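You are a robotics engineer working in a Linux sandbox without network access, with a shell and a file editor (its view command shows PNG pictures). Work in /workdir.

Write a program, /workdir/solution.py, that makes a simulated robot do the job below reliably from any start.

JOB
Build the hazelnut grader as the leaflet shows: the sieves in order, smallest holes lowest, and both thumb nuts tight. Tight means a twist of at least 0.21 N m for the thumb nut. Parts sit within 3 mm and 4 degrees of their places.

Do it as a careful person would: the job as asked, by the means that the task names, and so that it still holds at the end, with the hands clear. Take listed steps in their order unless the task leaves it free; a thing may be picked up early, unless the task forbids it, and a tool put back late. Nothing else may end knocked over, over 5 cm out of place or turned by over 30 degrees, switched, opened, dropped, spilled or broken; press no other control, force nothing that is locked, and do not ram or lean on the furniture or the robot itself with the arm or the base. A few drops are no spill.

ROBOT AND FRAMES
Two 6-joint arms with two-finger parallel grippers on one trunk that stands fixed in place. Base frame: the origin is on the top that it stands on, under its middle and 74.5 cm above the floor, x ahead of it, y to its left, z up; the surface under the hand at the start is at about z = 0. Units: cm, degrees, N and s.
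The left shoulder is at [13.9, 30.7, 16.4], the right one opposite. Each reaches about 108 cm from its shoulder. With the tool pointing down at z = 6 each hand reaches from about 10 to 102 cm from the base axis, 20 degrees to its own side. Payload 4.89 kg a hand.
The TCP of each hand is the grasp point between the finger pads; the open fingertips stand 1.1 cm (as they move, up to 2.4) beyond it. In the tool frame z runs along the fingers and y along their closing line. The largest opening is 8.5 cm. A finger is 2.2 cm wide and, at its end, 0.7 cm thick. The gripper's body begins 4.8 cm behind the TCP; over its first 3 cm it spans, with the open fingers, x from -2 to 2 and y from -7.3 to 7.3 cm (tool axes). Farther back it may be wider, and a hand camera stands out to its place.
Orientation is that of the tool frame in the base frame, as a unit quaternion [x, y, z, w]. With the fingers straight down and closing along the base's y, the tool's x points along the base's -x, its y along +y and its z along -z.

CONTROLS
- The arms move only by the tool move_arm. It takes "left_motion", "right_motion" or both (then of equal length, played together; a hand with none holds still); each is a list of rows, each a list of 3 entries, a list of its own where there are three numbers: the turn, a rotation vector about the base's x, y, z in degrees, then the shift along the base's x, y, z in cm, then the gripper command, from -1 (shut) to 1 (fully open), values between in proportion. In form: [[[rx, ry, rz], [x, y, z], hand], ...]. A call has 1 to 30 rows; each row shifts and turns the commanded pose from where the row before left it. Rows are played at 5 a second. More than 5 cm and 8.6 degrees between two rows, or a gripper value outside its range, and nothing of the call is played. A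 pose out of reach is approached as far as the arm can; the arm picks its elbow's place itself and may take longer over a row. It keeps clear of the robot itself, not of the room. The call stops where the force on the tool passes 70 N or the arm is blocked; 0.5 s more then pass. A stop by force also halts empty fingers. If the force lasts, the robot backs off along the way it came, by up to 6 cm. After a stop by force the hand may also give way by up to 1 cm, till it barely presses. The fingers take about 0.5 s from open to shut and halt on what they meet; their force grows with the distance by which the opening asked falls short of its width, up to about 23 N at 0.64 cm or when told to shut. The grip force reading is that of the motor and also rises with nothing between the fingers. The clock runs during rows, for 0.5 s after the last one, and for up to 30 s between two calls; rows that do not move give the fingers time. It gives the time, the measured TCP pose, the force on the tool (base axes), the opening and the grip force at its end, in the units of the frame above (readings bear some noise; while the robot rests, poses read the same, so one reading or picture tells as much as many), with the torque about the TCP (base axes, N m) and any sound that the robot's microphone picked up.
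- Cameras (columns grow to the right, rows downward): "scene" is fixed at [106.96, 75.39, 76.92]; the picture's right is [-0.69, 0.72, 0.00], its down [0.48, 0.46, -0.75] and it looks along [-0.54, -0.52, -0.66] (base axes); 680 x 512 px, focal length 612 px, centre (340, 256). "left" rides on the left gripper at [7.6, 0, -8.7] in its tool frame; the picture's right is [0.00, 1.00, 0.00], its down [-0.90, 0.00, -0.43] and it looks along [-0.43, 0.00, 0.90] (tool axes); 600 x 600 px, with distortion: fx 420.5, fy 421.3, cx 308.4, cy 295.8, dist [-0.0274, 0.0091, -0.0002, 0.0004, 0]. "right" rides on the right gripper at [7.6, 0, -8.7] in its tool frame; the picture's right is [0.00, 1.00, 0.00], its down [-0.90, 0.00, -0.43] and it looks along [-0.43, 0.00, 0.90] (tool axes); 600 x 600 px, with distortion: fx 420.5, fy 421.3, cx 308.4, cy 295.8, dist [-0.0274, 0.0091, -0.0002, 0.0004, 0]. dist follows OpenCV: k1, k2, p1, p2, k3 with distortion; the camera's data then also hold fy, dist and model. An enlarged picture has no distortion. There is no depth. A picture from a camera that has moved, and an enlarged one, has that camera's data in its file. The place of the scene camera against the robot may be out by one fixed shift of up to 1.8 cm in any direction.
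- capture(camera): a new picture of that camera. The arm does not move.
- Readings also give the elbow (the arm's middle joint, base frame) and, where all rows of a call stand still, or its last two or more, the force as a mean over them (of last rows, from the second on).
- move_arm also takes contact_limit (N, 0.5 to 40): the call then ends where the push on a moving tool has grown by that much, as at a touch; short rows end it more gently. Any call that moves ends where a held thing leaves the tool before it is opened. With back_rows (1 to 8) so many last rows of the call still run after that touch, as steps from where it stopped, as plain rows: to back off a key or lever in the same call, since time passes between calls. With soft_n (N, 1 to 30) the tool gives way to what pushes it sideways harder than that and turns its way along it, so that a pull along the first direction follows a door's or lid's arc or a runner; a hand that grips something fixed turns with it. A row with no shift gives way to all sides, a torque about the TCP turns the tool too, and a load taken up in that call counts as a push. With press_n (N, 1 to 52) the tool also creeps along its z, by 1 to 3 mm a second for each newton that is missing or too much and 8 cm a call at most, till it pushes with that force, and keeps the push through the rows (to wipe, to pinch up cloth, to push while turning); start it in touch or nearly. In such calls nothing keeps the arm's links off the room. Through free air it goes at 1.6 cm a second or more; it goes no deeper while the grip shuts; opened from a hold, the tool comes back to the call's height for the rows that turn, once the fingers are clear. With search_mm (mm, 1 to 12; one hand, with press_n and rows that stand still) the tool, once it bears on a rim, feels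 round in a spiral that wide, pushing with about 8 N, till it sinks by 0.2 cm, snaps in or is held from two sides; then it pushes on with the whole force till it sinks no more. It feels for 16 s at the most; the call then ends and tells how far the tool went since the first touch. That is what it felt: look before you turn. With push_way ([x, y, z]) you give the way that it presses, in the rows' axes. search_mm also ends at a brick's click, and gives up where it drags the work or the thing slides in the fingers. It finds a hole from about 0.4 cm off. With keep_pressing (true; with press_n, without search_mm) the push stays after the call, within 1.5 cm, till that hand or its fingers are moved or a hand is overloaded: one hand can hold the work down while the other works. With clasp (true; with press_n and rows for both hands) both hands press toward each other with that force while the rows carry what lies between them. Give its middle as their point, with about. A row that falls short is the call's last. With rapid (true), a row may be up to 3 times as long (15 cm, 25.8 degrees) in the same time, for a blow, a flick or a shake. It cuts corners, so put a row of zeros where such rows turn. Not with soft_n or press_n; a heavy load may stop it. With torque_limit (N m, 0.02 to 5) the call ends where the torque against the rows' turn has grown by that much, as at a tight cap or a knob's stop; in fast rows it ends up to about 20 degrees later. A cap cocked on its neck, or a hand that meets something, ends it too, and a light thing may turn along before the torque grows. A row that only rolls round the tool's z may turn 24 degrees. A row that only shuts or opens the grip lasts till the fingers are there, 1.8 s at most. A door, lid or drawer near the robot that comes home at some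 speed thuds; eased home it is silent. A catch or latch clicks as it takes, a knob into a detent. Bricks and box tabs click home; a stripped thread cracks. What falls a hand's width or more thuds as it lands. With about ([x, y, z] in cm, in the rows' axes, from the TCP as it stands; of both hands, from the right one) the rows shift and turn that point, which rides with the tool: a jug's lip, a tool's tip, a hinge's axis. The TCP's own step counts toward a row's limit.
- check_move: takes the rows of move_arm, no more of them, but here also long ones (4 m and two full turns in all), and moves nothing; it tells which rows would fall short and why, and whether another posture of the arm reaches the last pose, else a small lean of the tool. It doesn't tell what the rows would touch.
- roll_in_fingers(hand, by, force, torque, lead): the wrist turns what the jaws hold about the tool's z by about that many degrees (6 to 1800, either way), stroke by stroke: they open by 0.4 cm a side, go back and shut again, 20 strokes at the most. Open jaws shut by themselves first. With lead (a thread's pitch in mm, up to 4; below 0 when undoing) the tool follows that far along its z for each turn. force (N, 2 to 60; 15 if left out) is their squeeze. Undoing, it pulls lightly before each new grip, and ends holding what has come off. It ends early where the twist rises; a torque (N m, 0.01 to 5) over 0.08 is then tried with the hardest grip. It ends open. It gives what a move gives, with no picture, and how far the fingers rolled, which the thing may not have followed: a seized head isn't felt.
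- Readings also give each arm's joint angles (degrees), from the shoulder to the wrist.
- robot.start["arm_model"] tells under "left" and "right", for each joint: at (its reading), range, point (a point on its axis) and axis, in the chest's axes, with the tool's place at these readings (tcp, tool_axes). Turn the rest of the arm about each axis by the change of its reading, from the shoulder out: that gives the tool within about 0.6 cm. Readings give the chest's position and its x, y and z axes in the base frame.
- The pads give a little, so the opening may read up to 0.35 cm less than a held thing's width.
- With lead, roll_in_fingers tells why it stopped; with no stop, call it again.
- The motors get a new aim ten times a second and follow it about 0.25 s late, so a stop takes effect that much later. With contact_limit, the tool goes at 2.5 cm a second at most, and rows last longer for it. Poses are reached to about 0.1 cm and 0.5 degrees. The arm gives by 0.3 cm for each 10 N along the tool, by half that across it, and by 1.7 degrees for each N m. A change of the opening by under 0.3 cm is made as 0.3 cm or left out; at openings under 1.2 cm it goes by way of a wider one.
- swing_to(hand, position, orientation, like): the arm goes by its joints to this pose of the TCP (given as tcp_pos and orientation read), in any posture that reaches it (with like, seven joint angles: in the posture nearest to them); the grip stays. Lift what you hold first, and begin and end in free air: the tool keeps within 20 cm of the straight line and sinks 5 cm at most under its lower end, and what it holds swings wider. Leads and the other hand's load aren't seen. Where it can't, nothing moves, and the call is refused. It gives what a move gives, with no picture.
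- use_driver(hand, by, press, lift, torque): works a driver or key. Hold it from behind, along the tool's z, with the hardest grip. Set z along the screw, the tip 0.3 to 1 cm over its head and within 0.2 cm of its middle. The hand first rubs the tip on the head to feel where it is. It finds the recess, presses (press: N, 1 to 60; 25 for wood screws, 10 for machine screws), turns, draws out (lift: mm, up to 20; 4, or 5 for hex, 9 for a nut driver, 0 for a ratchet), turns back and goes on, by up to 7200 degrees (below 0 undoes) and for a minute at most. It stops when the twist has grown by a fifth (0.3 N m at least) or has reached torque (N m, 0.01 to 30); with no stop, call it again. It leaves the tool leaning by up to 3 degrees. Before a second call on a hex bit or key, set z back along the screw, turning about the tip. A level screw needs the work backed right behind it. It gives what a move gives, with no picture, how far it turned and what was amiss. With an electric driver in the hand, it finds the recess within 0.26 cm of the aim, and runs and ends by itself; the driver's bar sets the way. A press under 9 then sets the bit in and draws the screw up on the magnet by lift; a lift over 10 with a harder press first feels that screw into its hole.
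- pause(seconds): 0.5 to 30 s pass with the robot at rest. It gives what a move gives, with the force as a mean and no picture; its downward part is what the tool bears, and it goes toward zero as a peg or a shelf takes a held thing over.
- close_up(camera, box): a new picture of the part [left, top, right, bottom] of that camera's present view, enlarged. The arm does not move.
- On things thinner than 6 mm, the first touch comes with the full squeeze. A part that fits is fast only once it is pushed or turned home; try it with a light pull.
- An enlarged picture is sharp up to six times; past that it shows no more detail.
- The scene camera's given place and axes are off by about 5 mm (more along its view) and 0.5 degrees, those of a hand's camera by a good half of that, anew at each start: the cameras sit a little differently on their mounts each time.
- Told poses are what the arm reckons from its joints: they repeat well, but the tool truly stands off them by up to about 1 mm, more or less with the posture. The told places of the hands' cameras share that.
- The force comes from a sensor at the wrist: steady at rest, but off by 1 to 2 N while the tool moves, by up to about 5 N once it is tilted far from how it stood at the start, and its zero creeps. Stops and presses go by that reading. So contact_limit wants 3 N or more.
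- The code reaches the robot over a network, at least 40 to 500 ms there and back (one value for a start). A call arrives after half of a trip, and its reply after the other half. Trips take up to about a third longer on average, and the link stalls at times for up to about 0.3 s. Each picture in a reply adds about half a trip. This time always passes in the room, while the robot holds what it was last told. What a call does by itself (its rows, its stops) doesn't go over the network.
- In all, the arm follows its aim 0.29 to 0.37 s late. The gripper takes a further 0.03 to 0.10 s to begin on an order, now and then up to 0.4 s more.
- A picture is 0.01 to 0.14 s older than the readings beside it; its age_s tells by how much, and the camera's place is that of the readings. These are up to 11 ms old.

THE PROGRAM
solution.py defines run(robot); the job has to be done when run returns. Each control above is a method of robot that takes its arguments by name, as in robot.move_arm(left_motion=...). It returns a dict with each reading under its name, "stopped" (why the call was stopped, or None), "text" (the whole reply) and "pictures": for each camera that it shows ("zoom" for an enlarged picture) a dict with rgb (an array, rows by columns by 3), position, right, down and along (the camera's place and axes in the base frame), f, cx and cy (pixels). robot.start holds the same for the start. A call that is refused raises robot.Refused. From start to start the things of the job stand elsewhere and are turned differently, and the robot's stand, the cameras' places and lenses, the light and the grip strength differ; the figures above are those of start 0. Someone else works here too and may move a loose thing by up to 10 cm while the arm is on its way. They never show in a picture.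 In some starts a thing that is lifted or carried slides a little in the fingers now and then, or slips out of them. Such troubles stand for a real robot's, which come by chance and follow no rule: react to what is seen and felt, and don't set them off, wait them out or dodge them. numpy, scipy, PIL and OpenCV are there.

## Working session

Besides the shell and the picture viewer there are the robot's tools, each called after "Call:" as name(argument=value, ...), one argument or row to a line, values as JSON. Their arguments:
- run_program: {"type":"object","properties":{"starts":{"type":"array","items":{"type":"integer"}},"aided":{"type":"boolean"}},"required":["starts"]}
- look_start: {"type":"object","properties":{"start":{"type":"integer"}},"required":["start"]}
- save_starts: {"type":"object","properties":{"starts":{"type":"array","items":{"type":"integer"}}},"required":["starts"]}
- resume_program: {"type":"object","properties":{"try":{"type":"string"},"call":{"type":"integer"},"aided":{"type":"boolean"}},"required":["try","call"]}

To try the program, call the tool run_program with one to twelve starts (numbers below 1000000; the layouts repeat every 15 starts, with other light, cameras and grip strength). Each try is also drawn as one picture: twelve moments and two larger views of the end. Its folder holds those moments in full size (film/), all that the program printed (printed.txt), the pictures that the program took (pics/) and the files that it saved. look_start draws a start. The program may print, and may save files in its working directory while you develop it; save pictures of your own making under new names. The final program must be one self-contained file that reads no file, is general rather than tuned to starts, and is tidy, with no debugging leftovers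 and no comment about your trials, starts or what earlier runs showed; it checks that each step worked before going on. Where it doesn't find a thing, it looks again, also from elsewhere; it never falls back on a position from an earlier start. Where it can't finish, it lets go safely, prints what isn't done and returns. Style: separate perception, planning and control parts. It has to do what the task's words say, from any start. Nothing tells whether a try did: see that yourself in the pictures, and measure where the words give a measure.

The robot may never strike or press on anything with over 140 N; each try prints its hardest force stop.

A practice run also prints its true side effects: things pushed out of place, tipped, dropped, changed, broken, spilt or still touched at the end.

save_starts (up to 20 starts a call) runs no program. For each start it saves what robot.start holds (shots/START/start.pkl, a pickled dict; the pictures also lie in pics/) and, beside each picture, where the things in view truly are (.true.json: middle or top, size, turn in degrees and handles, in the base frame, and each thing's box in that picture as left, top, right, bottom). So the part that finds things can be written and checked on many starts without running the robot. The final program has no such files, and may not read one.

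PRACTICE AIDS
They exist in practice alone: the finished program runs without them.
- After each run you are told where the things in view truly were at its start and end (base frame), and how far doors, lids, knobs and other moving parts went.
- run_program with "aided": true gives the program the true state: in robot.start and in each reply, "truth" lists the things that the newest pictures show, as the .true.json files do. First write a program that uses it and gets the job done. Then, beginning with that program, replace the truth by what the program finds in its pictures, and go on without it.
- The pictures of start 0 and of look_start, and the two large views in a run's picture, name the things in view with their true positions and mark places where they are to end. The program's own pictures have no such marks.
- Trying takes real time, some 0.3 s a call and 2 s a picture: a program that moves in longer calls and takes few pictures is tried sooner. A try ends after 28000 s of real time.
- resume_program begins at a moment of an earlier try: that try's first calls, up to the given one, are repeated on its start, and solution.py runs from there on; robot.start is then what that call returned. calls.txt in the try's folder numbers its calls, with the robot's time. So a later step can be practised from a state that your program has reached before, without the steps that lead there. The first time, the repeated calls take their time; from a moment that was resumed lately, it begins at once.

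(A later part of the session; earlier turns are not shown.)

View /workdir/tmp/m.png

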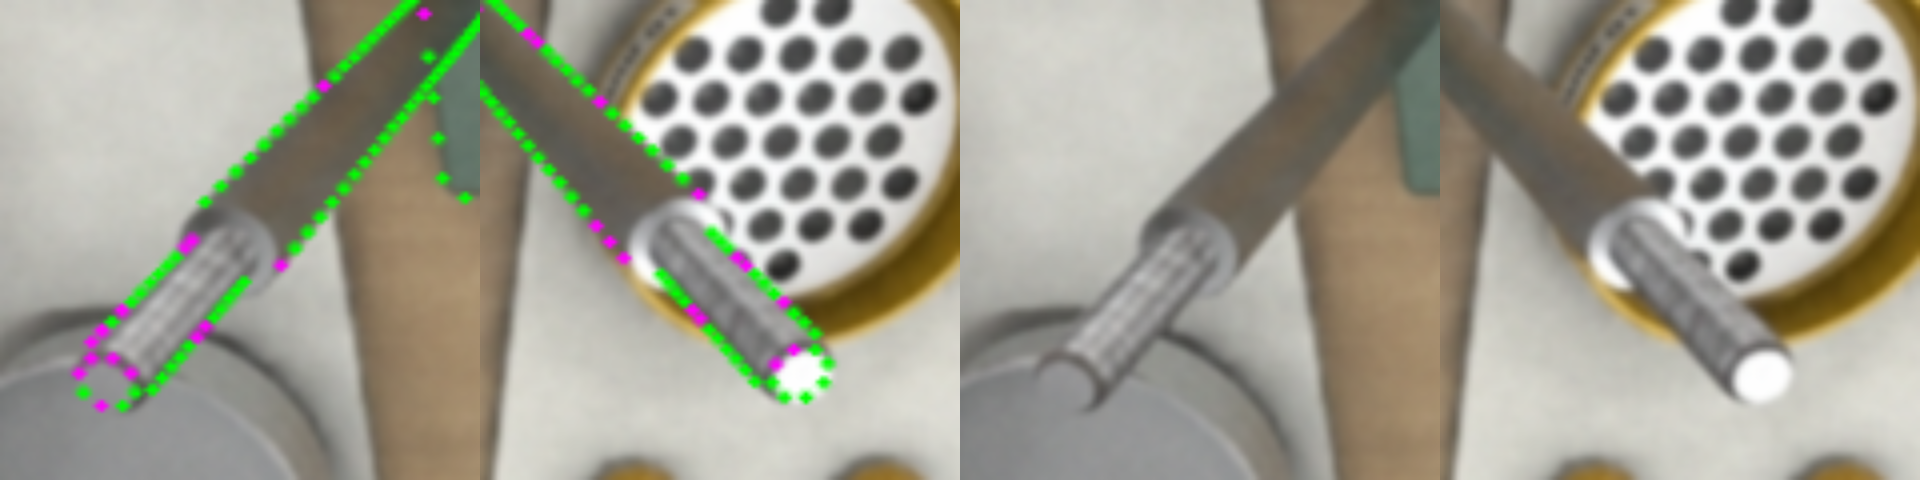

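```bash
cd /workdir && ls -la . src dev runs && cat src/a_head.py
```

```text
.:
total 44
drwxr-xr-x  9 agent agent 4096 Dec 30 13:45 .
drwxr-xr-x 22 root  root  4096 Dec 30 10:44 ..
drwxr-xr-x  2 agent agent 4096 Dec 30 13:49 dev
drwxr-xr-x  2 agent agent 4096 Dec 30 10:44 pics
drwxr-xr-x  7 agent agent 4096 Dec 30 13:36 runs
drwxr-xr-x 17 agent agent 4096 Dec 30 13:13 shots
-rw-r--r--  1 agent agent 4877 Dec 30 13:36 solution.py
drwxr-xr-x  2 agent agent 4096 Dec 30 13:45 src
drwxr-xr-x  3 agent agent 4096 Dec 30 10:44 start0
drwxr-xr-x  2 agent agent 4096 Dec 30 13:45 tmp

dev:
total 60
drwxr-xr-x 2 agent agent 4096 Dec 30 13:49 .
drwxr-xr-x 9 agent agent 4096 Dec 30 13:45 ..
-rw-r--r-- 1 agent agent 1323 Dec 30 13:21 e1.py
-rw-r--r-- 1 agent agent 2191 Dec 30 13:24 e2.py
-rw-r--r-- 1 agent agent 1628 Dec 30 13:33 e3.py
-rw-r--r-- 1 agent agent 2226 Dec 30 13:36 e4.py
-rw-r--r-- 1 agent agent 2043 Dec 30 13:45 h.py
-rw-r--r-- 1 agent agent 1249 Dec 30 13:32 meas.py
-rw-r--r-- 1 agent agent  516 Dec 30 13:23 mont.py
-rw-r--r-- 1 agent agent  740 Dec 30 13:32 t1.py
-rw-r--r-- 1 agent agent 1982 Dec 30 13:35 t2.py
-rw-r--r-- 1 agent agent 2456 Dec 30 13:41 t3.py
-rw-r--r-- 1 agent agent 1347 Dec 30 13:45 t4.py
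-rw-r--r-- 1 agent agent 3959 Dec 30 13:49 tune.py
-rw-r--r-- 1 agent agent 2651 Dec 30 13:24 xlib.py

runs:
total 28
drwxr-xr-x 7 agent agent 4096 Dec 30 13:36 .
drwxr-xr-x 9 agent agent 4096 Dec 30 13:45 ..
drwxr-xr-x 4 agent agent 4096 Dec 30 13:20 002_start1
drwxr-xr-x 4 agent agent 4096 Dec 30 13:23 003_start1
drwxr-xr-x 4 agent agent 4096 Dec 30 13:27 004_start13
drwxr-xr-x 4 agent agent 4096 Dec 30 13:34 005_start2
drwxr-xr-x 4 agent agent 4096 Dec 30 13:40 006_start5

src:
total 36
drwxr-xr-x 2 agent agent  4096 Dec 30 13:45 .
drwxr-xr-x 9 agent agent  4096 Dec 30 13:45 ..
-rw-r--r-- 1 agent agent  8880 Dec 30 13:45 a_head.py
-rw-r--r-- 1 agent agent 15065 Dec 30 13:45 b_perception.py
"""Builds the hazelnut grader: pan, sieves by hole size, lid, bar, buffers, washers, thumb nuts.

Lengths are in cm, angles in degrees, forces in N. Poses are 4x4 matrices in the base frame.
The file has four parts: geometry, perception, planning and control.
"""
import itertools
from dataclasses import dataclass, field
from typing import Callable

import cv2
import numpy as np
from scipy.optimize import least_squares
from scipy.spatial.transform import Rotation

# ======================================================================================
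# Geometry: poses, the gripper and the parts of the kit
# ======================================================================================

X, Y, Z = np.eye(3)
DOWN = np.diag([-1.0, 1.0, -1.0])  # the tool's axes with the fingers down and no yaw
FULL_OPENING = 8.5

BENCH, MAT, WASHER_REST, STAND_PLATE = 0.0, 0.8, 1.6, 1.8  # heights that parts lie on
RING_TOP = 2.4
SIEVE_PITCH = 2.3  # what each sieve adds to the stack
SIEVE_FLOOR = 1.85  # depth of the perforated plate under the rim
SPIGOT = 0.6  # how deep pan, sieves and lid nest
POST_OFFSET, POST_SHOULDER, POST_TIP = 7.8, 22.1, 26.1
SIEVE_COUNT = 7


def turn(vector):
    """The rotation matrix of a rotation vector in degrees."""
    return Rotation.from_rotvec(vector, degrees=True).as_matrix()


def turn_vector(matrix):
    return Rotation.from_matrix(matrix).as_rotvec(degrees=True)


def pose(place, axes=np.eye(3)):
    matrix = np.eye(4)
    matrix[:3, :3], matrix[:3, 3] = axes, place
    return matrix


def upright(place, yaw=0.0):
    return pose(place, turn(yaw * Z))


def tool_down(place, yaw=0.0):
    return pose(place, turn(yaw * Z) @ DOWN)


def shifted(frame, shift):
    return pose(frame[:3, 3] + shift, frame[:3, :3])


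def at_height(frame, height):
    return shifted(frame, (height - frame[2, 3]) * Z)


def inverse(frame):
    return np.linalg.inv(frame)


def transform(frame, points):
    return np.asarray(points) @ frame[:3, :3].T + frame[:3, 3]


def heading(yaw):
    return turn(yaw * Z) @ X


def wrapped(angle, period=360.0):
    return (angle + period / 2) % period - period / 2


def yaw_of(frame):
    return float(np.degrees(np.arctan2(frame[1, 0], frame[0, 0])))


def tilt_of(frame):
    """The angle between the frame's z axis and the vertical, either way up."""
    return float(np.degrees(np.arccos(min(1.0, abs(frame[2, 2])))))


def swing(source, target):
    """The smallest rotation that takes one unit vector to another."""
    axis = np.cross(source, target)
    sine = np.linalg.norm(axis)
    if sine < 1e-9:
        return np.eye(3)
    return turn(axis / sine * np.degrees(np.arctan2(sine, source @ target)))


def plan_distance(first, second):
    return float(np.linalg.norm(first[:2, 3] - second[:2, 3]))


def fingertip(opening):
    """How far the fingertips stand beyond the TCP; the fingers swing on links."""
    return float(np.sqrt(5.7 ** 2 - (opening / 2 - 0.6) ** 2) - 3.3)


# An edge is an array of rows [point, tangent] in a part's own frame, whose origin is the middle
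# of the part's top. An outline gives the edges that can be seen from an eye in that frame.

def circle(radius, height, count, centre=0.0, flute=0.0):
    """An anticlockwise circle about a point of the x axis; flute gives it twelve waves."""
    angle = (np.arange(count) + 0.5) * 2 * np.pi / count
    outward = np.column_stack([np.cos(angle), np.sin(angle), 0 * angle])
    points = radius * (1 + flute * np.cos(12 * angle))[:, None] * outward + centre * X + height * Z
    tangents = np.cross(Z, outward) - (12 * flute * np.sin(12 * angle))[:, None] * outward
    return np.stack([points, tangents], axis=1)


def line(start, end, count):
    start, end = np.array(start, float), np.array(end, float)
    points = start + ((np.arange(count) + 0.5) / count)[:, None] * (end - start)
    return np.stack([points, np.tile((end - start) / np.linalg.norm(end - start), (count, 1))], axis=1)


def rectangle(length, width, height, spacing):
    corners = [np.array([a * length / 2, b * width / 2, height]) for a, b in ((1, 1), (-1, 1), (-1, -1), (1, -1))]
    return np.concatenate([line(a, b, int(np.linalg.norm(b - a) / spacing))
                           for a, b in zip(corners, corners[1:] + corners[:1])])


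def wall_in_view(edge, eye):
    return np.sum(np.cross(edge[:, 1], Z) * (eye - edge[:, 0]), axis=1) > 0


def near_side(edge, eye):
    return edge[wall_in_view(edge, eye)]


def far_side(edge, eye):
    return edge[~wall_in_view(edge, eye)]


def sight_radius(edge, eye, height, centre=0.0):
    """How far from a vertical axis the lines of sight to an edge pass a given height."""
    points = edge[:, 0]
    crossing = points + (eye - points) * ((height - points[:, 2]) / (eye[2] - points[:, 2]))[:, None]
    return np.hypot(crossing[:, 0] - centre, crossing[:, 1])


def seen_through(edge, eye, radius, centre=0.0):
    return edge[sight_radius(edge, eye, 0.0, centre) < radius]


def seen_past(edge, eye, radius, low, high):
    """The part of an edge that a column on the z axis leaves in view."""
    hidden = np.zeros(len(edge), bool)
    for height in np.linspace(low, high, 16):
        hidden |= (edge[:, 0, 2] <= height) & (sight_radius(edge, eye, height) < radius)
    return edge[~hidden]


def flanks(radius, low, high, count, eye, centre=0.0):
    """The two straight sides of a vertical cylinder's silhouette."""
    toward = np.array([eye[0] - centre, eye[1], 0.0])
    distance = max(np.linalg.norm(toward), radius * 1.01)
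    feet = [centre * X + turn(side * np.degrees(np.arccos(radius / distance)) * Z) @ toward * radius / distance
            for side in (-1, 1)]
    return np.concatenate([line(foot + low * Z, foot + high * Z, count) for foot in feet])


def pan_outline(eye):
    return [circle(5.0, 0, 120), circle(4.76, 0, 80), near_side(circle(5.0, -SIEVE_PITCH, 120), eye)]


def sieve_outline(eye):
    return pan_outline(eye) + [seen_through(circle(4.32, -SIEVE_FLOOR, 120), eye, 4.7)]


def lid_outline(eye):
    disc = np.concatenate([circle(5.0, -1.8, 120), near_side(circle(5.0, -2.1, 60), eye)])
    return [seen_past(disc, eye, 1.3, -1.7, 0), far_side(circle(1.17, -0.07, 60), eye),
            near_side(circle(1.2, -1.8, 60), eye), flanks(1.2, -1.7, -0.2, 8, eye)]


def bar_outline(eye):
    edges = [rectangle(18.4, 2.2, 0, 0.25), near_side(rectangle(18.4, 2.2, -1.0, 0.5), eye)]
    for centre in (-POST_OFFSET, POST_OFFSET):
        edges += [circle(0.5, 0, 36, centre), seen_through(circle(0.5, -1.0, 24, centre), eye, 0.45, centre)]
    return edges


def buffer_outline(eye):
    return [far_side(circle(1.0, -0.02, 90), eye), circle(0.45, 0, 36), near_side(circle(1.0, -1.08, 90), eye),
            flanks(1.0, -1.0, -0.1, 8, eye)]


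def washer_outline(eye):
    return [circle(0.8, 0, 80), circle(0.43, 0, 60), near_side(circle(0.8, -0.2, 40), eye),
            seen_through(circle(0.43, -0.2, 30), eye, 0.39)]


def nut_outline(eye):
    return [circle(1.36, -0.07, 144, flute=0.03), circle(0.43, 0, 48, flute=0.03),
            near_side(circle(1.36, -1.33, 96, flute=0.03), eye)]


def post_outline(eye, covered_to=POST_SHOULDER):
    """A post's threaded end, about the middle of its tip, above whatever is already on it."""
    return [circle(0.3, 0, 32), far_side(circle(0.4, -0.2, 32), eye),
            flanks(0.4, covered_to + 0.1 - POST_TIP, -0.25, 24, eye)]


def stand_outline(eye, stack_top=0.0):
    """The stand about the middle of its foot, with a stack of the given height on it."""
    edges = [rectangle(19.85, 12.65, STAND_PLATE - 0.05, 1.0)]
    for centre in (-POST_OFFSET, POST_OFFSET):
        edges += [flanks(0.62, 3.0, POST_SHOULDER - 0.2, 30, eye, centre),
                  flanks(0.4, POST_SHOULDER + 0.3, POST_TIP - 0.25, 12, eye, centre), circle(0.3, POST_TIP, 8, centre)]
    if stack_top > RING_TOP:
        return [seen_past(edge, eye, 5.2, RING_TOP, stack_top) for edge in edges]
    return edges + [circle(5.42, RING_TOP, 80), circle(4.7, RING_TOP, 80)]


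@dataclass(frozen=True)
class Kind:
    """What is known of one kind of part."""
    name: str
    outline: Callable
    height: float
    radius: float
    grip_width: float  # the opening when it is held
    grip_depth: float  # how far the fingertips reach under its top
    period: float = 0.0  # the yaw after which its outline repeats; 0 if it is round
    rests: tuple = (MAT, BENCH)


PAN = Kind("catch pan", pan_outline, 2.9, 5.0, 0.4, 1.5)
SIEVE = Kind("sieve", sieve_outline, 2.9, 5.0, 0.4, 1.5)
LID = Kind("lid", lid_outline, 2.7, 5.0, 2.4, 1.5)
BAR = Kind("clamp bar", bar_outline, 1.0, 9.3, 2.2, 0.8, period=180.0)
BUFFER = Kind("rubber buffer", buffer_outline, 1.1, 1.0, 2.0, 0.9)
WASHER = Kind("washer", washer_outline, 0.2, 0.8, 1.6, 0.6, rests=(WASHER_REST, MAT, BENCH))
NUT = Kind("thumb nut", nut_outline, 1.4, 1.4, 2.7, 1.1, period=30.0)
```

```bash
cd /workdir && cat src/b_perception.py && cat dev/h.py && cat dev/xlib.py
```

```text
# ======================================================================================
# Perception: cameras, outline fitting, finding the parts
# ======================================================================================

class Camera:
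    """A hand camera at some pose, with the lens data of one of its pictures."""

    def __init__(self, picture, frame):
        self.frame = frame
        self.focal = np.array([picture["f"], picture.get("fy", picture["f"])], float)
        self.centre = np.array([picture["cx"], picture["cy"]], float) - 0.5
        self.distortion = np.array(picture.get("dist", np.zeros(5)), float)
        self.size = np.array(picture["rgb"].shape[1::-1])

    @property
    def place(self):
        return self.frame[:3, 3]

    def project(self, points):
        local = (np.asarray(points) - self.place) @ self.frame[:3, :3]
        flat = np.clip(local[..., :2] / np.maximum(local[..., 2:], 0.1), -1.5, 1.5)
        if self.distortion.any():
            k1, k2, p1, p2, k3 = self.distortion
            u, v = flat[..., 0], flat[..., 1]
            r2 = u * u + v * v
            radial = 1 + r2 * (k1 + r2 * (k2 + r2 * k3))
            flat = np.stack([u * radial + 2 * p1 * u * v + p2 * (r2 + 2 * u * u),
                             v * radial + p1 * (r2 + 2 * v * v) + 2 * p2 * u * v], axis=-1)
        return flat * self.focal + self.centre

    def on_plane(self, pixels, height):
        """Where the rays of some pixels meet a level plane, not counting distortion."""
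        flat = (np.atleast_2d(pixels) - self.centre) / self.focal
        rays = np.column_stack([flat, np.ones(len(flat))]) @ self.frame[:3, :3].T
        return self.place + rays * ((height - self.place[2]) / np.minimum(rays[:, 2], -0.2))[:, None]

    def scale(self, point):
        """Pixels per cm at a point."""
        return float(self.focal[0] / max((point - self.place) @ self.frame[:3, 2], 1.0))

    def box_around(self, points, margin):
        """A square part of the picture that holds the points, for an enlargement."""
        pixels = np.clip(self.project(points), 0, self.size)
        low, high = pixels.min(axis=0), pixels.max(axis=0)
        half = np.max(high - low) / 2 + margin * self.scale(np.mean(points, axis=0))
        half = np.clip(half, self.size.min() / 10, self.size.min() / 2)
        middle = np.clip((low + high) / 2, half, self.size - half)
        return [int(round(value)) for value in (*(middle - half), *(middle + half))]


def told_frame(picture):
    axes = np.column_stack([picture["right"], picture["down"], picture["along"]])
    return pose(picture["position"], Rotation.from_matrix(axes).as_matrix())


def finger_solids(opening):
    """Convex pieces that cover the fingers and their links, as corner points in the tool frame."""
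    tip, inner = fingertip(opening), opening / 2
    profiles = [(1.15, [(inner - 0.03, tip + 0.05), (inner + 0.8, tip + 0.05), (inner + 0.8, tip - 4), (inner - 0.03, tip - 4)]),
                (0.9, [(inner + 0.5, tip - 0.4), (inner + 1.4, tip - 0.4), (inner + 2.0, tip - 5), (inner + 0.5, tip - 5)]),
                (2.0, [(inner, tip - 4.2), (inner + 2.9, tip - 4.2), (7.3, -6.5), (0, -7.5), (0, -4.6)])]
    return [np.array([(x, side * y, z) for x in (-half, half) for y, z in corners])
            for side in (-1, 1) for half, corners in profiles]


class View(Camera):
    """One picture from a hand camera, and which of its pixels nothing hides."""

    def __init__(self, picture, tool, mount, opening):
        super().__init__(picture, tool @ mount)
        self.tool = tool
        self.image = cv2.GaussianBlur(picture["rgb"].astype(np.float32), (0, 0), 0.8)
        self.grain = float(np.median(np.linalg.norm(self.image[2:] - self.image[:-2], axis=2)))
        self.free = np.zeros(self.image.shape[:2], np.uint8)
        self.free[3:-3, 3:-3] = 1
        for solid in finger_solids(opening):
            self.cover(transform(tool, solid))

    @property
    def faint(self):
        """The contrast under which an edge can't be told from grain."""
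        return max(4.0, 2.0 * self.grain)

    def cover(self, points):
        hull = cv2.convexHull(np.round(self.project(points)).astype(np.int32))
        cv2.fillConvexPoly(self.free, hull, 0)

    def sees(self, pixels):
        return sample(self.free, pixels, cv2.INTER_NEAREST) > 0

    def plan(self, low, high, height, scale):
        """The picture redrawn on a level plane: its colours, free pixels and their places."""
        xs, ys = (np.arange(low[axis], high[axis], 1 / scale) for axis in (0, 1))
        places = np.stack(np.broadcast_arrays(xs[None], ys[:, None], height), axis=-1)
        pixels = self.project(places)
        shrink = self.scale(places.mean(axis=(0, 1))) / scale
        image = cv2.GaussianBlur(self.image, (0, 0), shrink / 2.5) if shrink > 1.5 else self.image
        return sample(image, pixels), self.sees(pixels), places


def sample(image, pixels, how=cv2.INTER_LINEAR):
    pixels = np.asarray(pixels, np.float32)
    grid = pixels.reshape(-1, pixels.shape[-2], 2)
    return cv2.remap(image, grid, None, how).reshape(pixels.shape[:-1] + image.shape[2:])


def edge_field(image, free, faint):
    """Per pixel, the doubled angle across the edge there, as a vector that is near 1 if the edge is clear."""
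    dx, dy = (cv2.Sobel(image, cv2.CV_32F, *order, scale=0.25) for order in ((1, 0), (0, 1)))
    xx, yy, xy = ((a * b).sum(axis=2) for a, b in ((dx, dx), (dy, dy), (dx, dy)))
    power = xx + yy + 1e-6
    weight = 1 / (power + 3 * faint * np.sqrt(power) + faint ** 2)
    weight *= cv2.erode(free.astype(np.uint8), np.ones((3, 3), np.uint8))
    return np.stack([(xx - yy) * weight, 2 * xy * weight], axis=-1).astype(np.float32)


def doubled(normals):
    return np.stack([normals[..., 0] ** 2 - normals[..., 1] ** 2, 2 * normals[..., 0] * normals[..., 1]], axis=-1)


def outline_in_view(view, outline, frame):
    """An outline's points in the base frame, with their pixels and normals in the picture."""
    edges = np.concatenate(outline(transform(inverse(frame), view.place)))
    points = transform(frame, edges[:, 0])
    pixels = view.project(points)
    along = view.project(points + 0.01 * edges[:, 1] @ frame[:3, :3].T) - pixels
    along /= np.maximum(np.linalg.norm(along, axis=1, keepdims=True), 1e-9)
    return points, pixels, along[:, ::-1] * [1, -1]


def nearest_edges(view, pixels, normals, reach):
    """For each pixel, the offset along its normal to the best edge within reach, and its contrast."""
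    steps = np.arange(-np.ceil(2 * reach) - 3, np.ceil(2 * reach) + 4) / 2
    across = pixels[:, None] + steps[None, :, None] * normals[:, None]
    along = (normals[:, ::-1] * [1, -1])[:, None]
    colours = np.mean([sample(view.image, across + shift * along) for shift in (-2, 0, 2)], axis=0)
    contrast = np.linalg.norm(colours[:, 4:] - colours[:, :-4], axis=2)
    before, here, after, steps = contrast[:, :-2], contrast[:, 1:-1], contrast[:, 2:], steps[3:-3]
    peak = (here >= before) & (here > after)
    merit = peak * here / (here + 3 * view.faint) * np.exp(-0.5 * (steps / (0.7 * reach)) ** 2)
    best = np.arange(len(pixels)), merit.argmax(axis=1)
    fraction = 0.25 * (after[best] - before[best]) / np.maximum(2 * here[best] - before[best] - after[best], 1e-6)
    return steps[best[1]] + np.clip(fraction, -0.5, 0.5), here[best] * peak[best]


@dataclass
class Fit:
    frame: np.ndarray
    support: float  # the share of the outline in view that lies on edges of the pictures
    in_view: float  # the share of the outline that is in view


def displaced(frame, motion, axes):
    """A frame moved by [shift, turn], given along some axes and about its own origin."""
    return pose(frame[:3, 3] + axes @ motion[:3], turn(axes @ motion[3:]) @ frame[:3, :3])


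def refine(views, outline, guess, spread, reach, axes=np.eye(3), expected=None):
    """Pulls an outline onto the edges within reach (cm) of it.

    spread tells how far the pose may be from the expected one (the guess, unless given), in
    shifts along and turns about the axes; a zero holds that motion.
    """
    frame, spread = guess, np.array(spread, float)
    expected = guess if expected is None else expected
    support = in_view = 0.0
    for share in (1.0, 0.6, 0.35, 0.2, 0.0, 0.0):
        rows, offsets, weights, tolerances, total = [], [], [], [], 0
        for view in views:
            points, pixels, normals = outline_in_view(view, outline, frame)
            total += len(points)
            seen = view.sees(pixels + 2 * normals) & view.sees(pixels - 2 * normals)
            if not seen.any():
                continue
            points, pixels, normals = points[seen], pixels[seen], normals[seen]
            scale = view.scale(points.mean(axis=0))
            tolerance = max(1.0, 0.014 * scale)
            window = max(1.8 * tolerance, share * reach * scale)
            offset, contrast = nearest_edges(view, pixels, normals, window)
            moves = [np.tile(axis, (len(points), 1)) for axis in axes.T]
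            moves += [np.radians(np.cross(axis, points - frame[:3, 3])) for axis in axes.T]
            rows.append(np.column_stack([np.sum((view.project(points + 0.01 * move) - pixels) * normals, axis=1)
                                         for move in moves]) * 100 * spread)
            offsets.append(offset)
            weights.append((contrast > view.faint) * contrast / (contrast + 3 * view.faint))
            tolerances.append(np.tile([tolerance, window], (len(points), 1)))
        if not rows:
            return Fit(guess, 0.0, 0.0)
        rows, offsets, weights, tolerances = map(np.concatenate, (rows, offsets, weights, tolerances))
        so_far = np.concatenate([axes.T @ (frame[:3, 3] - expected[:3, 3]),
                                 axes.T @ turn_vector(frame[:3, :3] @ expected[:3, :3].T)])
        so_far = np.divide(so_far, spread, out=np.zeros(6), where=spread > 0)
        step = np.zeros(6)
        for blend in (1.0, 0.5, 0.25, 0.1, 0.0, 0.0):
            width = 0.5 * np.maximum(tolerances[:, 0], blend * tolerances[:, 1])
            robust = weights / (1 + ((offsets - rows @ step) / width) ** 2) / (4 * tolerances[:, 0]) ** 2
            step = np.linalg.solve(rows.T @ (rows * robust[:, None]) + np.eye(6), rows.T @ (robust * offsets) - so_far)
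        frame = displaced(frame, step * spread, axes)
        support = float(np.mean((weights > 0) & (np.abs(offsets - rows @ step) < tolerances[:, 0])))
        in_view = len(offsets) / total
    return Fit(frame, support, in_view)


def scan(views, outline, frames, blur, count=3):
    """Those few of many poses at which an outline lies best along the pictures' edges."""
    frames, middle = np.array(frames), frames[len(frames) // 2]
    scores = np.zeros(len(frames))
    for view in views:
        edges = np.concatenate(outline(transform(inverse(middle), view.place)))
        edges = edges[::max(1, len(edges) // 120)]
        clear = cv2.GaussianBlur(edge_field(view.image, view.free, view.faint), (0, 0),
                                 max(0.7, blur * view.scale(middle[:3, 3])))
        points, tangents = (np.einsum("kij,nj->kni", frames[:, :3, :3], edges[:, part]) for part in (0, 1))
        points += frames[:, None, :3, 3]
        pixels = view.project(points)
        along = view.project(points + 0.01 * tangents) - pixels
        along /= np.maximum(np.linalg.norm(along, axis=2, keepdims=True), 1e-9)
        scores -= np.sum(sample(clear, pixels) * doubled(along), axis=(1, 2))
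    marks = np.einsum("kij,nj->kni", frames[:, :3, :3], edges[::10, 0]) + frames[:, None, :3, 3]
    chosen = []
    for _ in range(count):
        best = int(scores.argmax())
        chosen.append(frames[best])
        scores[np.linalg.norm(marks - marks[best], axis=2).max(axis=1) < 4 * blur] = -np.inf
    return chosen


def pose_grid(frame, ranges, steps, axes=np.eye(3)):
    """Poses around a frame: each of the six motions runs over plus and minus its range."""
    motions = np.array(list(itertools.product(*(step * np.arange(-round(extent / step), round(extent / step) + 1)
                                                for extent, step in zip(ranges, steps)))))
    frames = np.tile(np.eye(4), (len(motions), 1, 1))
    frames[:, :3, :3] = turn(motions[:, 3:] @ axes.T) @ frame[:3, :3]
    frames[:, :3, 3] = frame[:3, 3] + motions[:, :3] @ axes.T
    return frames


def locate(views, outline, guess, ranges, step, spread, axes=np.eye(3), lever=5.0):
    """Finds an outline near a guess: a scan in steps (cm, at a lever for the turns), then a fine fit."""
    steps = [step] * 3 + [np.degrees(step / lever)] * 3
    starts = [guess] + scan(views, outline, pose_grid(guess, ranges, steps, axes), step / 2)
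    fits = [refine(views, outline, start, spread, step, axes, guess) for start in starts]
    return max(fits, key=lambda fit: fit.support * min(1.0, fit.in_view / 0.3))


def template_response(clear, free, edges, scale):
    """How well level edges, centred on each pixel of a plan, lie along the edges seen there."""
    half = int(np.abs(edges[:, 0, :2]).max() * scale) + 3
    cells = np.round(edges[:, 0, 1::-1] * scale).astype(int) + half
    along = edges[:, 1, :2] / np.linalg.norm(edges[:, 1, :2], axis=1, keepdims=True)
    kernels = np.zeros((2 * half + 1, 2 * half + 1, 3), np.float32)
    np.add.at(kernels, tuple(cells.T), np.column_stack([-doubled(along), np.ones(len(edges))]) / len(edges))
    layers = (clear[..., 0], clear[..., 1], free.astype(np.float32))
    first, second, in_view = (cv2.filter2D(layer, -1, kernels[..., index], borderType=cv2.BORDER_CONSTANT)
                              for index, layer in enumerate(layers))
    return (first + second) / np.maximum(in_view, 0.8)


def peaks(response, apart, least, count):
    """The (row, column) of a response's highest peaks, some pixels apart."""
    response, found = response.copy(), []
    while len(found) < count and response.max() > least:
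        found.append(np.unravel_index(response.argmax(), response.shape))
        cv2.circle(response, (int(found[-1][1]), int(found[-1][0])), int(apart), -1.0, -1)
    return found


def spot(view, edges, height, yaws, scale, apart, least, count):
    """Upright poses at which some level edges show at a height anywhere in a view."""
    corners = view.on_plane(np.array([[0, 0], [1, 0], [1, 1], [0, 1]]) * view.size, height)
    low, high = np.maximum(corners.min(axis=0)[:2], WORK_AREA[0]), np.minimum(corners.max(axis=0)[:2], WORK_AREA[1])
    if np.min(high - low) < 2:
        return []
    image, free, places = view.plan(low, high, height, scale)
    clear = cv2.GaussianBlur(edge_field(image, free, view.faint), (0, 0), 0.7)
    responses = np.array([template_response(clear, free, edges @ turn(yaw * Z).T, scale) for yaw in yaws])
    return [upright(places[cell], yaws[responses[:, cell[0], cell[1]].argmax()])
            for cell in peaks(responses.max(axis=0), apart * scale, least, count)]


WORK_AREA = np.array([[15.0, -50.0], [78.0, 80.0]])
import sys,pickle,glob,json,time,os
import numpy as np, cv2
src=''.join(open(f).read() for f in sorted(glob.glob('/workdir/src/[a-e]_*.py')))
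open('/workdir/tmp/sol_mod.py','w').write(src); sys.path.insert(0,'/workdir/tmp')
from sol_mod import *
import sol_mod as S
np.set_printoptions(precision=3,suppress=True,linewidth=170)
def readpose(r,h): return pose(r[h+'_tcp_pos'],Rotation.from_quat(r[h+'_orientation']).as_matrix())
def mount0(start,h):
    d=pickle.load(open(f'/workdir/shots/{start}/start.pkl','rb')); return inverse(readpose(d,h))@told_frame(d['pictures'][h])
def xview(run,name,start,corr=np.zeros(6)):
    d=pickle.load(open(f'/workdir/runs/{run}/x_{name}.pkl','rb')); d['rgb']=cv2.imread(f'/workdir/runs/{run}/x_{name}.png')[...,::-1].copy()
    h=d['cam']; m=mount0(start,h); tool=told_frame(d)@inverse(m)
    return View(d,tool,m@pose(corr[:3],turn(np.degrees(corr[3:]))),d['read'][h+'_grip_width'])
def draw(view,items,path=None,mask=True):
    im=np.clip(view.image,0,255).astype(np.uint8).copy()
    if mask:
        cs,_=cv2.findContours(view.free,cv2.RETR_LIST,cv2.CHAIN_APPROX_NONE); cv2.drawContours(im,cs,-1,(0,255,255),1)
    for outline,frame in items:
        pts,px,n=outline_in_view(view,outline,frame); ok=view.sees(px)
        if not ok.any(): continue
        tol=max(1,.014*view.scale(pts.mean(0)))
        off,c=nearest_edges(view,px,n,1.8*tol)
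        for p,o,k,s in zip(px,off,c,ok):
            if s: cv2.circle(im,tuple(np.round(p*16).astype(int)),16,(0,255,0) if abs(o)<tol and k>view.faint else (255,0,255),-1,cv2.LINE_AA,4)
    if path: cv2.imwrite(path,im[...,::-1])
    return im
def sheet(ims,cols,path,size=None):
    if size: ims=[cv2.resize(i,(size,size),interpolation=cv2.INTER_AREA) for i in ims]
    while len(ims)%cols: ims.append(np.zeros_like(ims[0]))
    cv2.imwrite(path,np.vstack([np.hstack(ims[i:i+cols]) for i in range(0,len(ims),cols)])[...,::-1])
def desc(f): return f"{f.frame[:3,3]} yaw {yaw_of(f.frame):.2f} tilt {tilt_of(f.frame):.2f} sup {f.support:.2f} vis {f.in_view:.2f}"
import numpy as np, pickle, time, cv2
from scipy.spatial.transform import Rotation as Rot
DOWN = np.diag([-1.,1.,-1.])
def Rz(a): return Rot.from_euler('z',a,degrees=True).as_matrix()
def Ry(a): return Rot.from_euler('y',a,degrees=True).as_matrix()
def Rx(a): return Rot.from_euler('x',a,degrees=True).as_matrix()
class X:
    def __init__(s, robot):
        s.r=robot; s.last=robot.start; s.g={'left':1,'right':1}; s.n=0; s.log=[]
    def pose(s,h): return np.array(s.last[h+'_tcp_pos']), Rot.from_quat(s.last[h+'_orientation']).as_matrix()
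    def call(s,name,**k):
        t=time.time(); r=getattr(s.r,name)(**k)
        if 'left_tcp_pos' in r or 'right_tcp_pos' in r: s.last={**s.last,**r}
        return r
    def go(s,h,p=None,R=None,g=None,step=4.,rs=8.,hold=0,show=True,**k):
        p0,R0=s.pose(h); p=p0 if p is None else np.array(p,float); R=R0 if R is None else R
        if g is not None: s.g[h]=g
        rv=Rot.from_matrix(R@R0.T).as_rotvec(degrees=True); d=p-p0
        n=max(1,int(np.ceil(max(np.linalg.norm(d)/step,np.linalg.norm(rv)/rs))))
        rows=[[list(rv/n),list(d/n),s.g[h]]]*n+[[[0,0,0],[0,0,0],s.g[h]]]*hold
        for i in range(0,len(rows),30):
            r=s.call('move_arm',**{h+'_motion':rows[i:i+30]},**k)
            if r['stopped']: break
        p1,R1=s.pose(h)
        if show: print(h,'t',r['t'],'to',np.round(p,2),'err',np.round(p1-p,2),np.round(Rot.from_matrix(R1@R.T).as_rotvec(degrees=True),2),'F',r[h+'_wrist_force'],'w',r[h+'_grip_width'],r[h+'_finger_force'],r['stopped'],list(r['pictures']))
        return r
    def snap(s,cam,name,box=None):
        r=s.call('capture',camera=cam) if box is None else s.call('close_up',camera=cam,box=box)
        p=r['pictures'][cam if box is None else 'zoom']
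        d=dict(p); d['name']=name; d['cam']=cam; d['read']={k:v for k,v in s.last.items() if k not in('pictures','text','arm_model')}
        d['keys']=list(r)
        cv2.imwrite(f'x_{name}.png',p['rgb'][...,::-1]); del d['rgb']
        pickle.dump(d,open(f'x_{name}.pkl','wb'))
        return r
    def zs(s,name,p,w):
        c=s.r.start['pictures']['scene']; d=np.array(p)-c['position']; z=d@c['along']
        u=c['cx']+c['f']*(d@c['right'])/z; v=c['cy']+c['f']*(d@c['down'])/z; h=c['f']*w/2/z
        return s.snap('scene',name,[int(max(0,u-h)),int(max(0,v-h*.75)),int(min(680,u+h)),int(min(512,v+h*.75))])
    def truth(s,r,*names):
        for t in r['truth']:
            if t['name'] in names: print('   truth',t['name'],t['centre'],t['yaw'],t['tilt'],t['foot_top_z'])
def u(a): return np.array([np.cos(np.radians(a)),np.sin(np.radians(a)),0])
def gv(w): return float(np.clip(2*w/8.5-1,-1,1))
```

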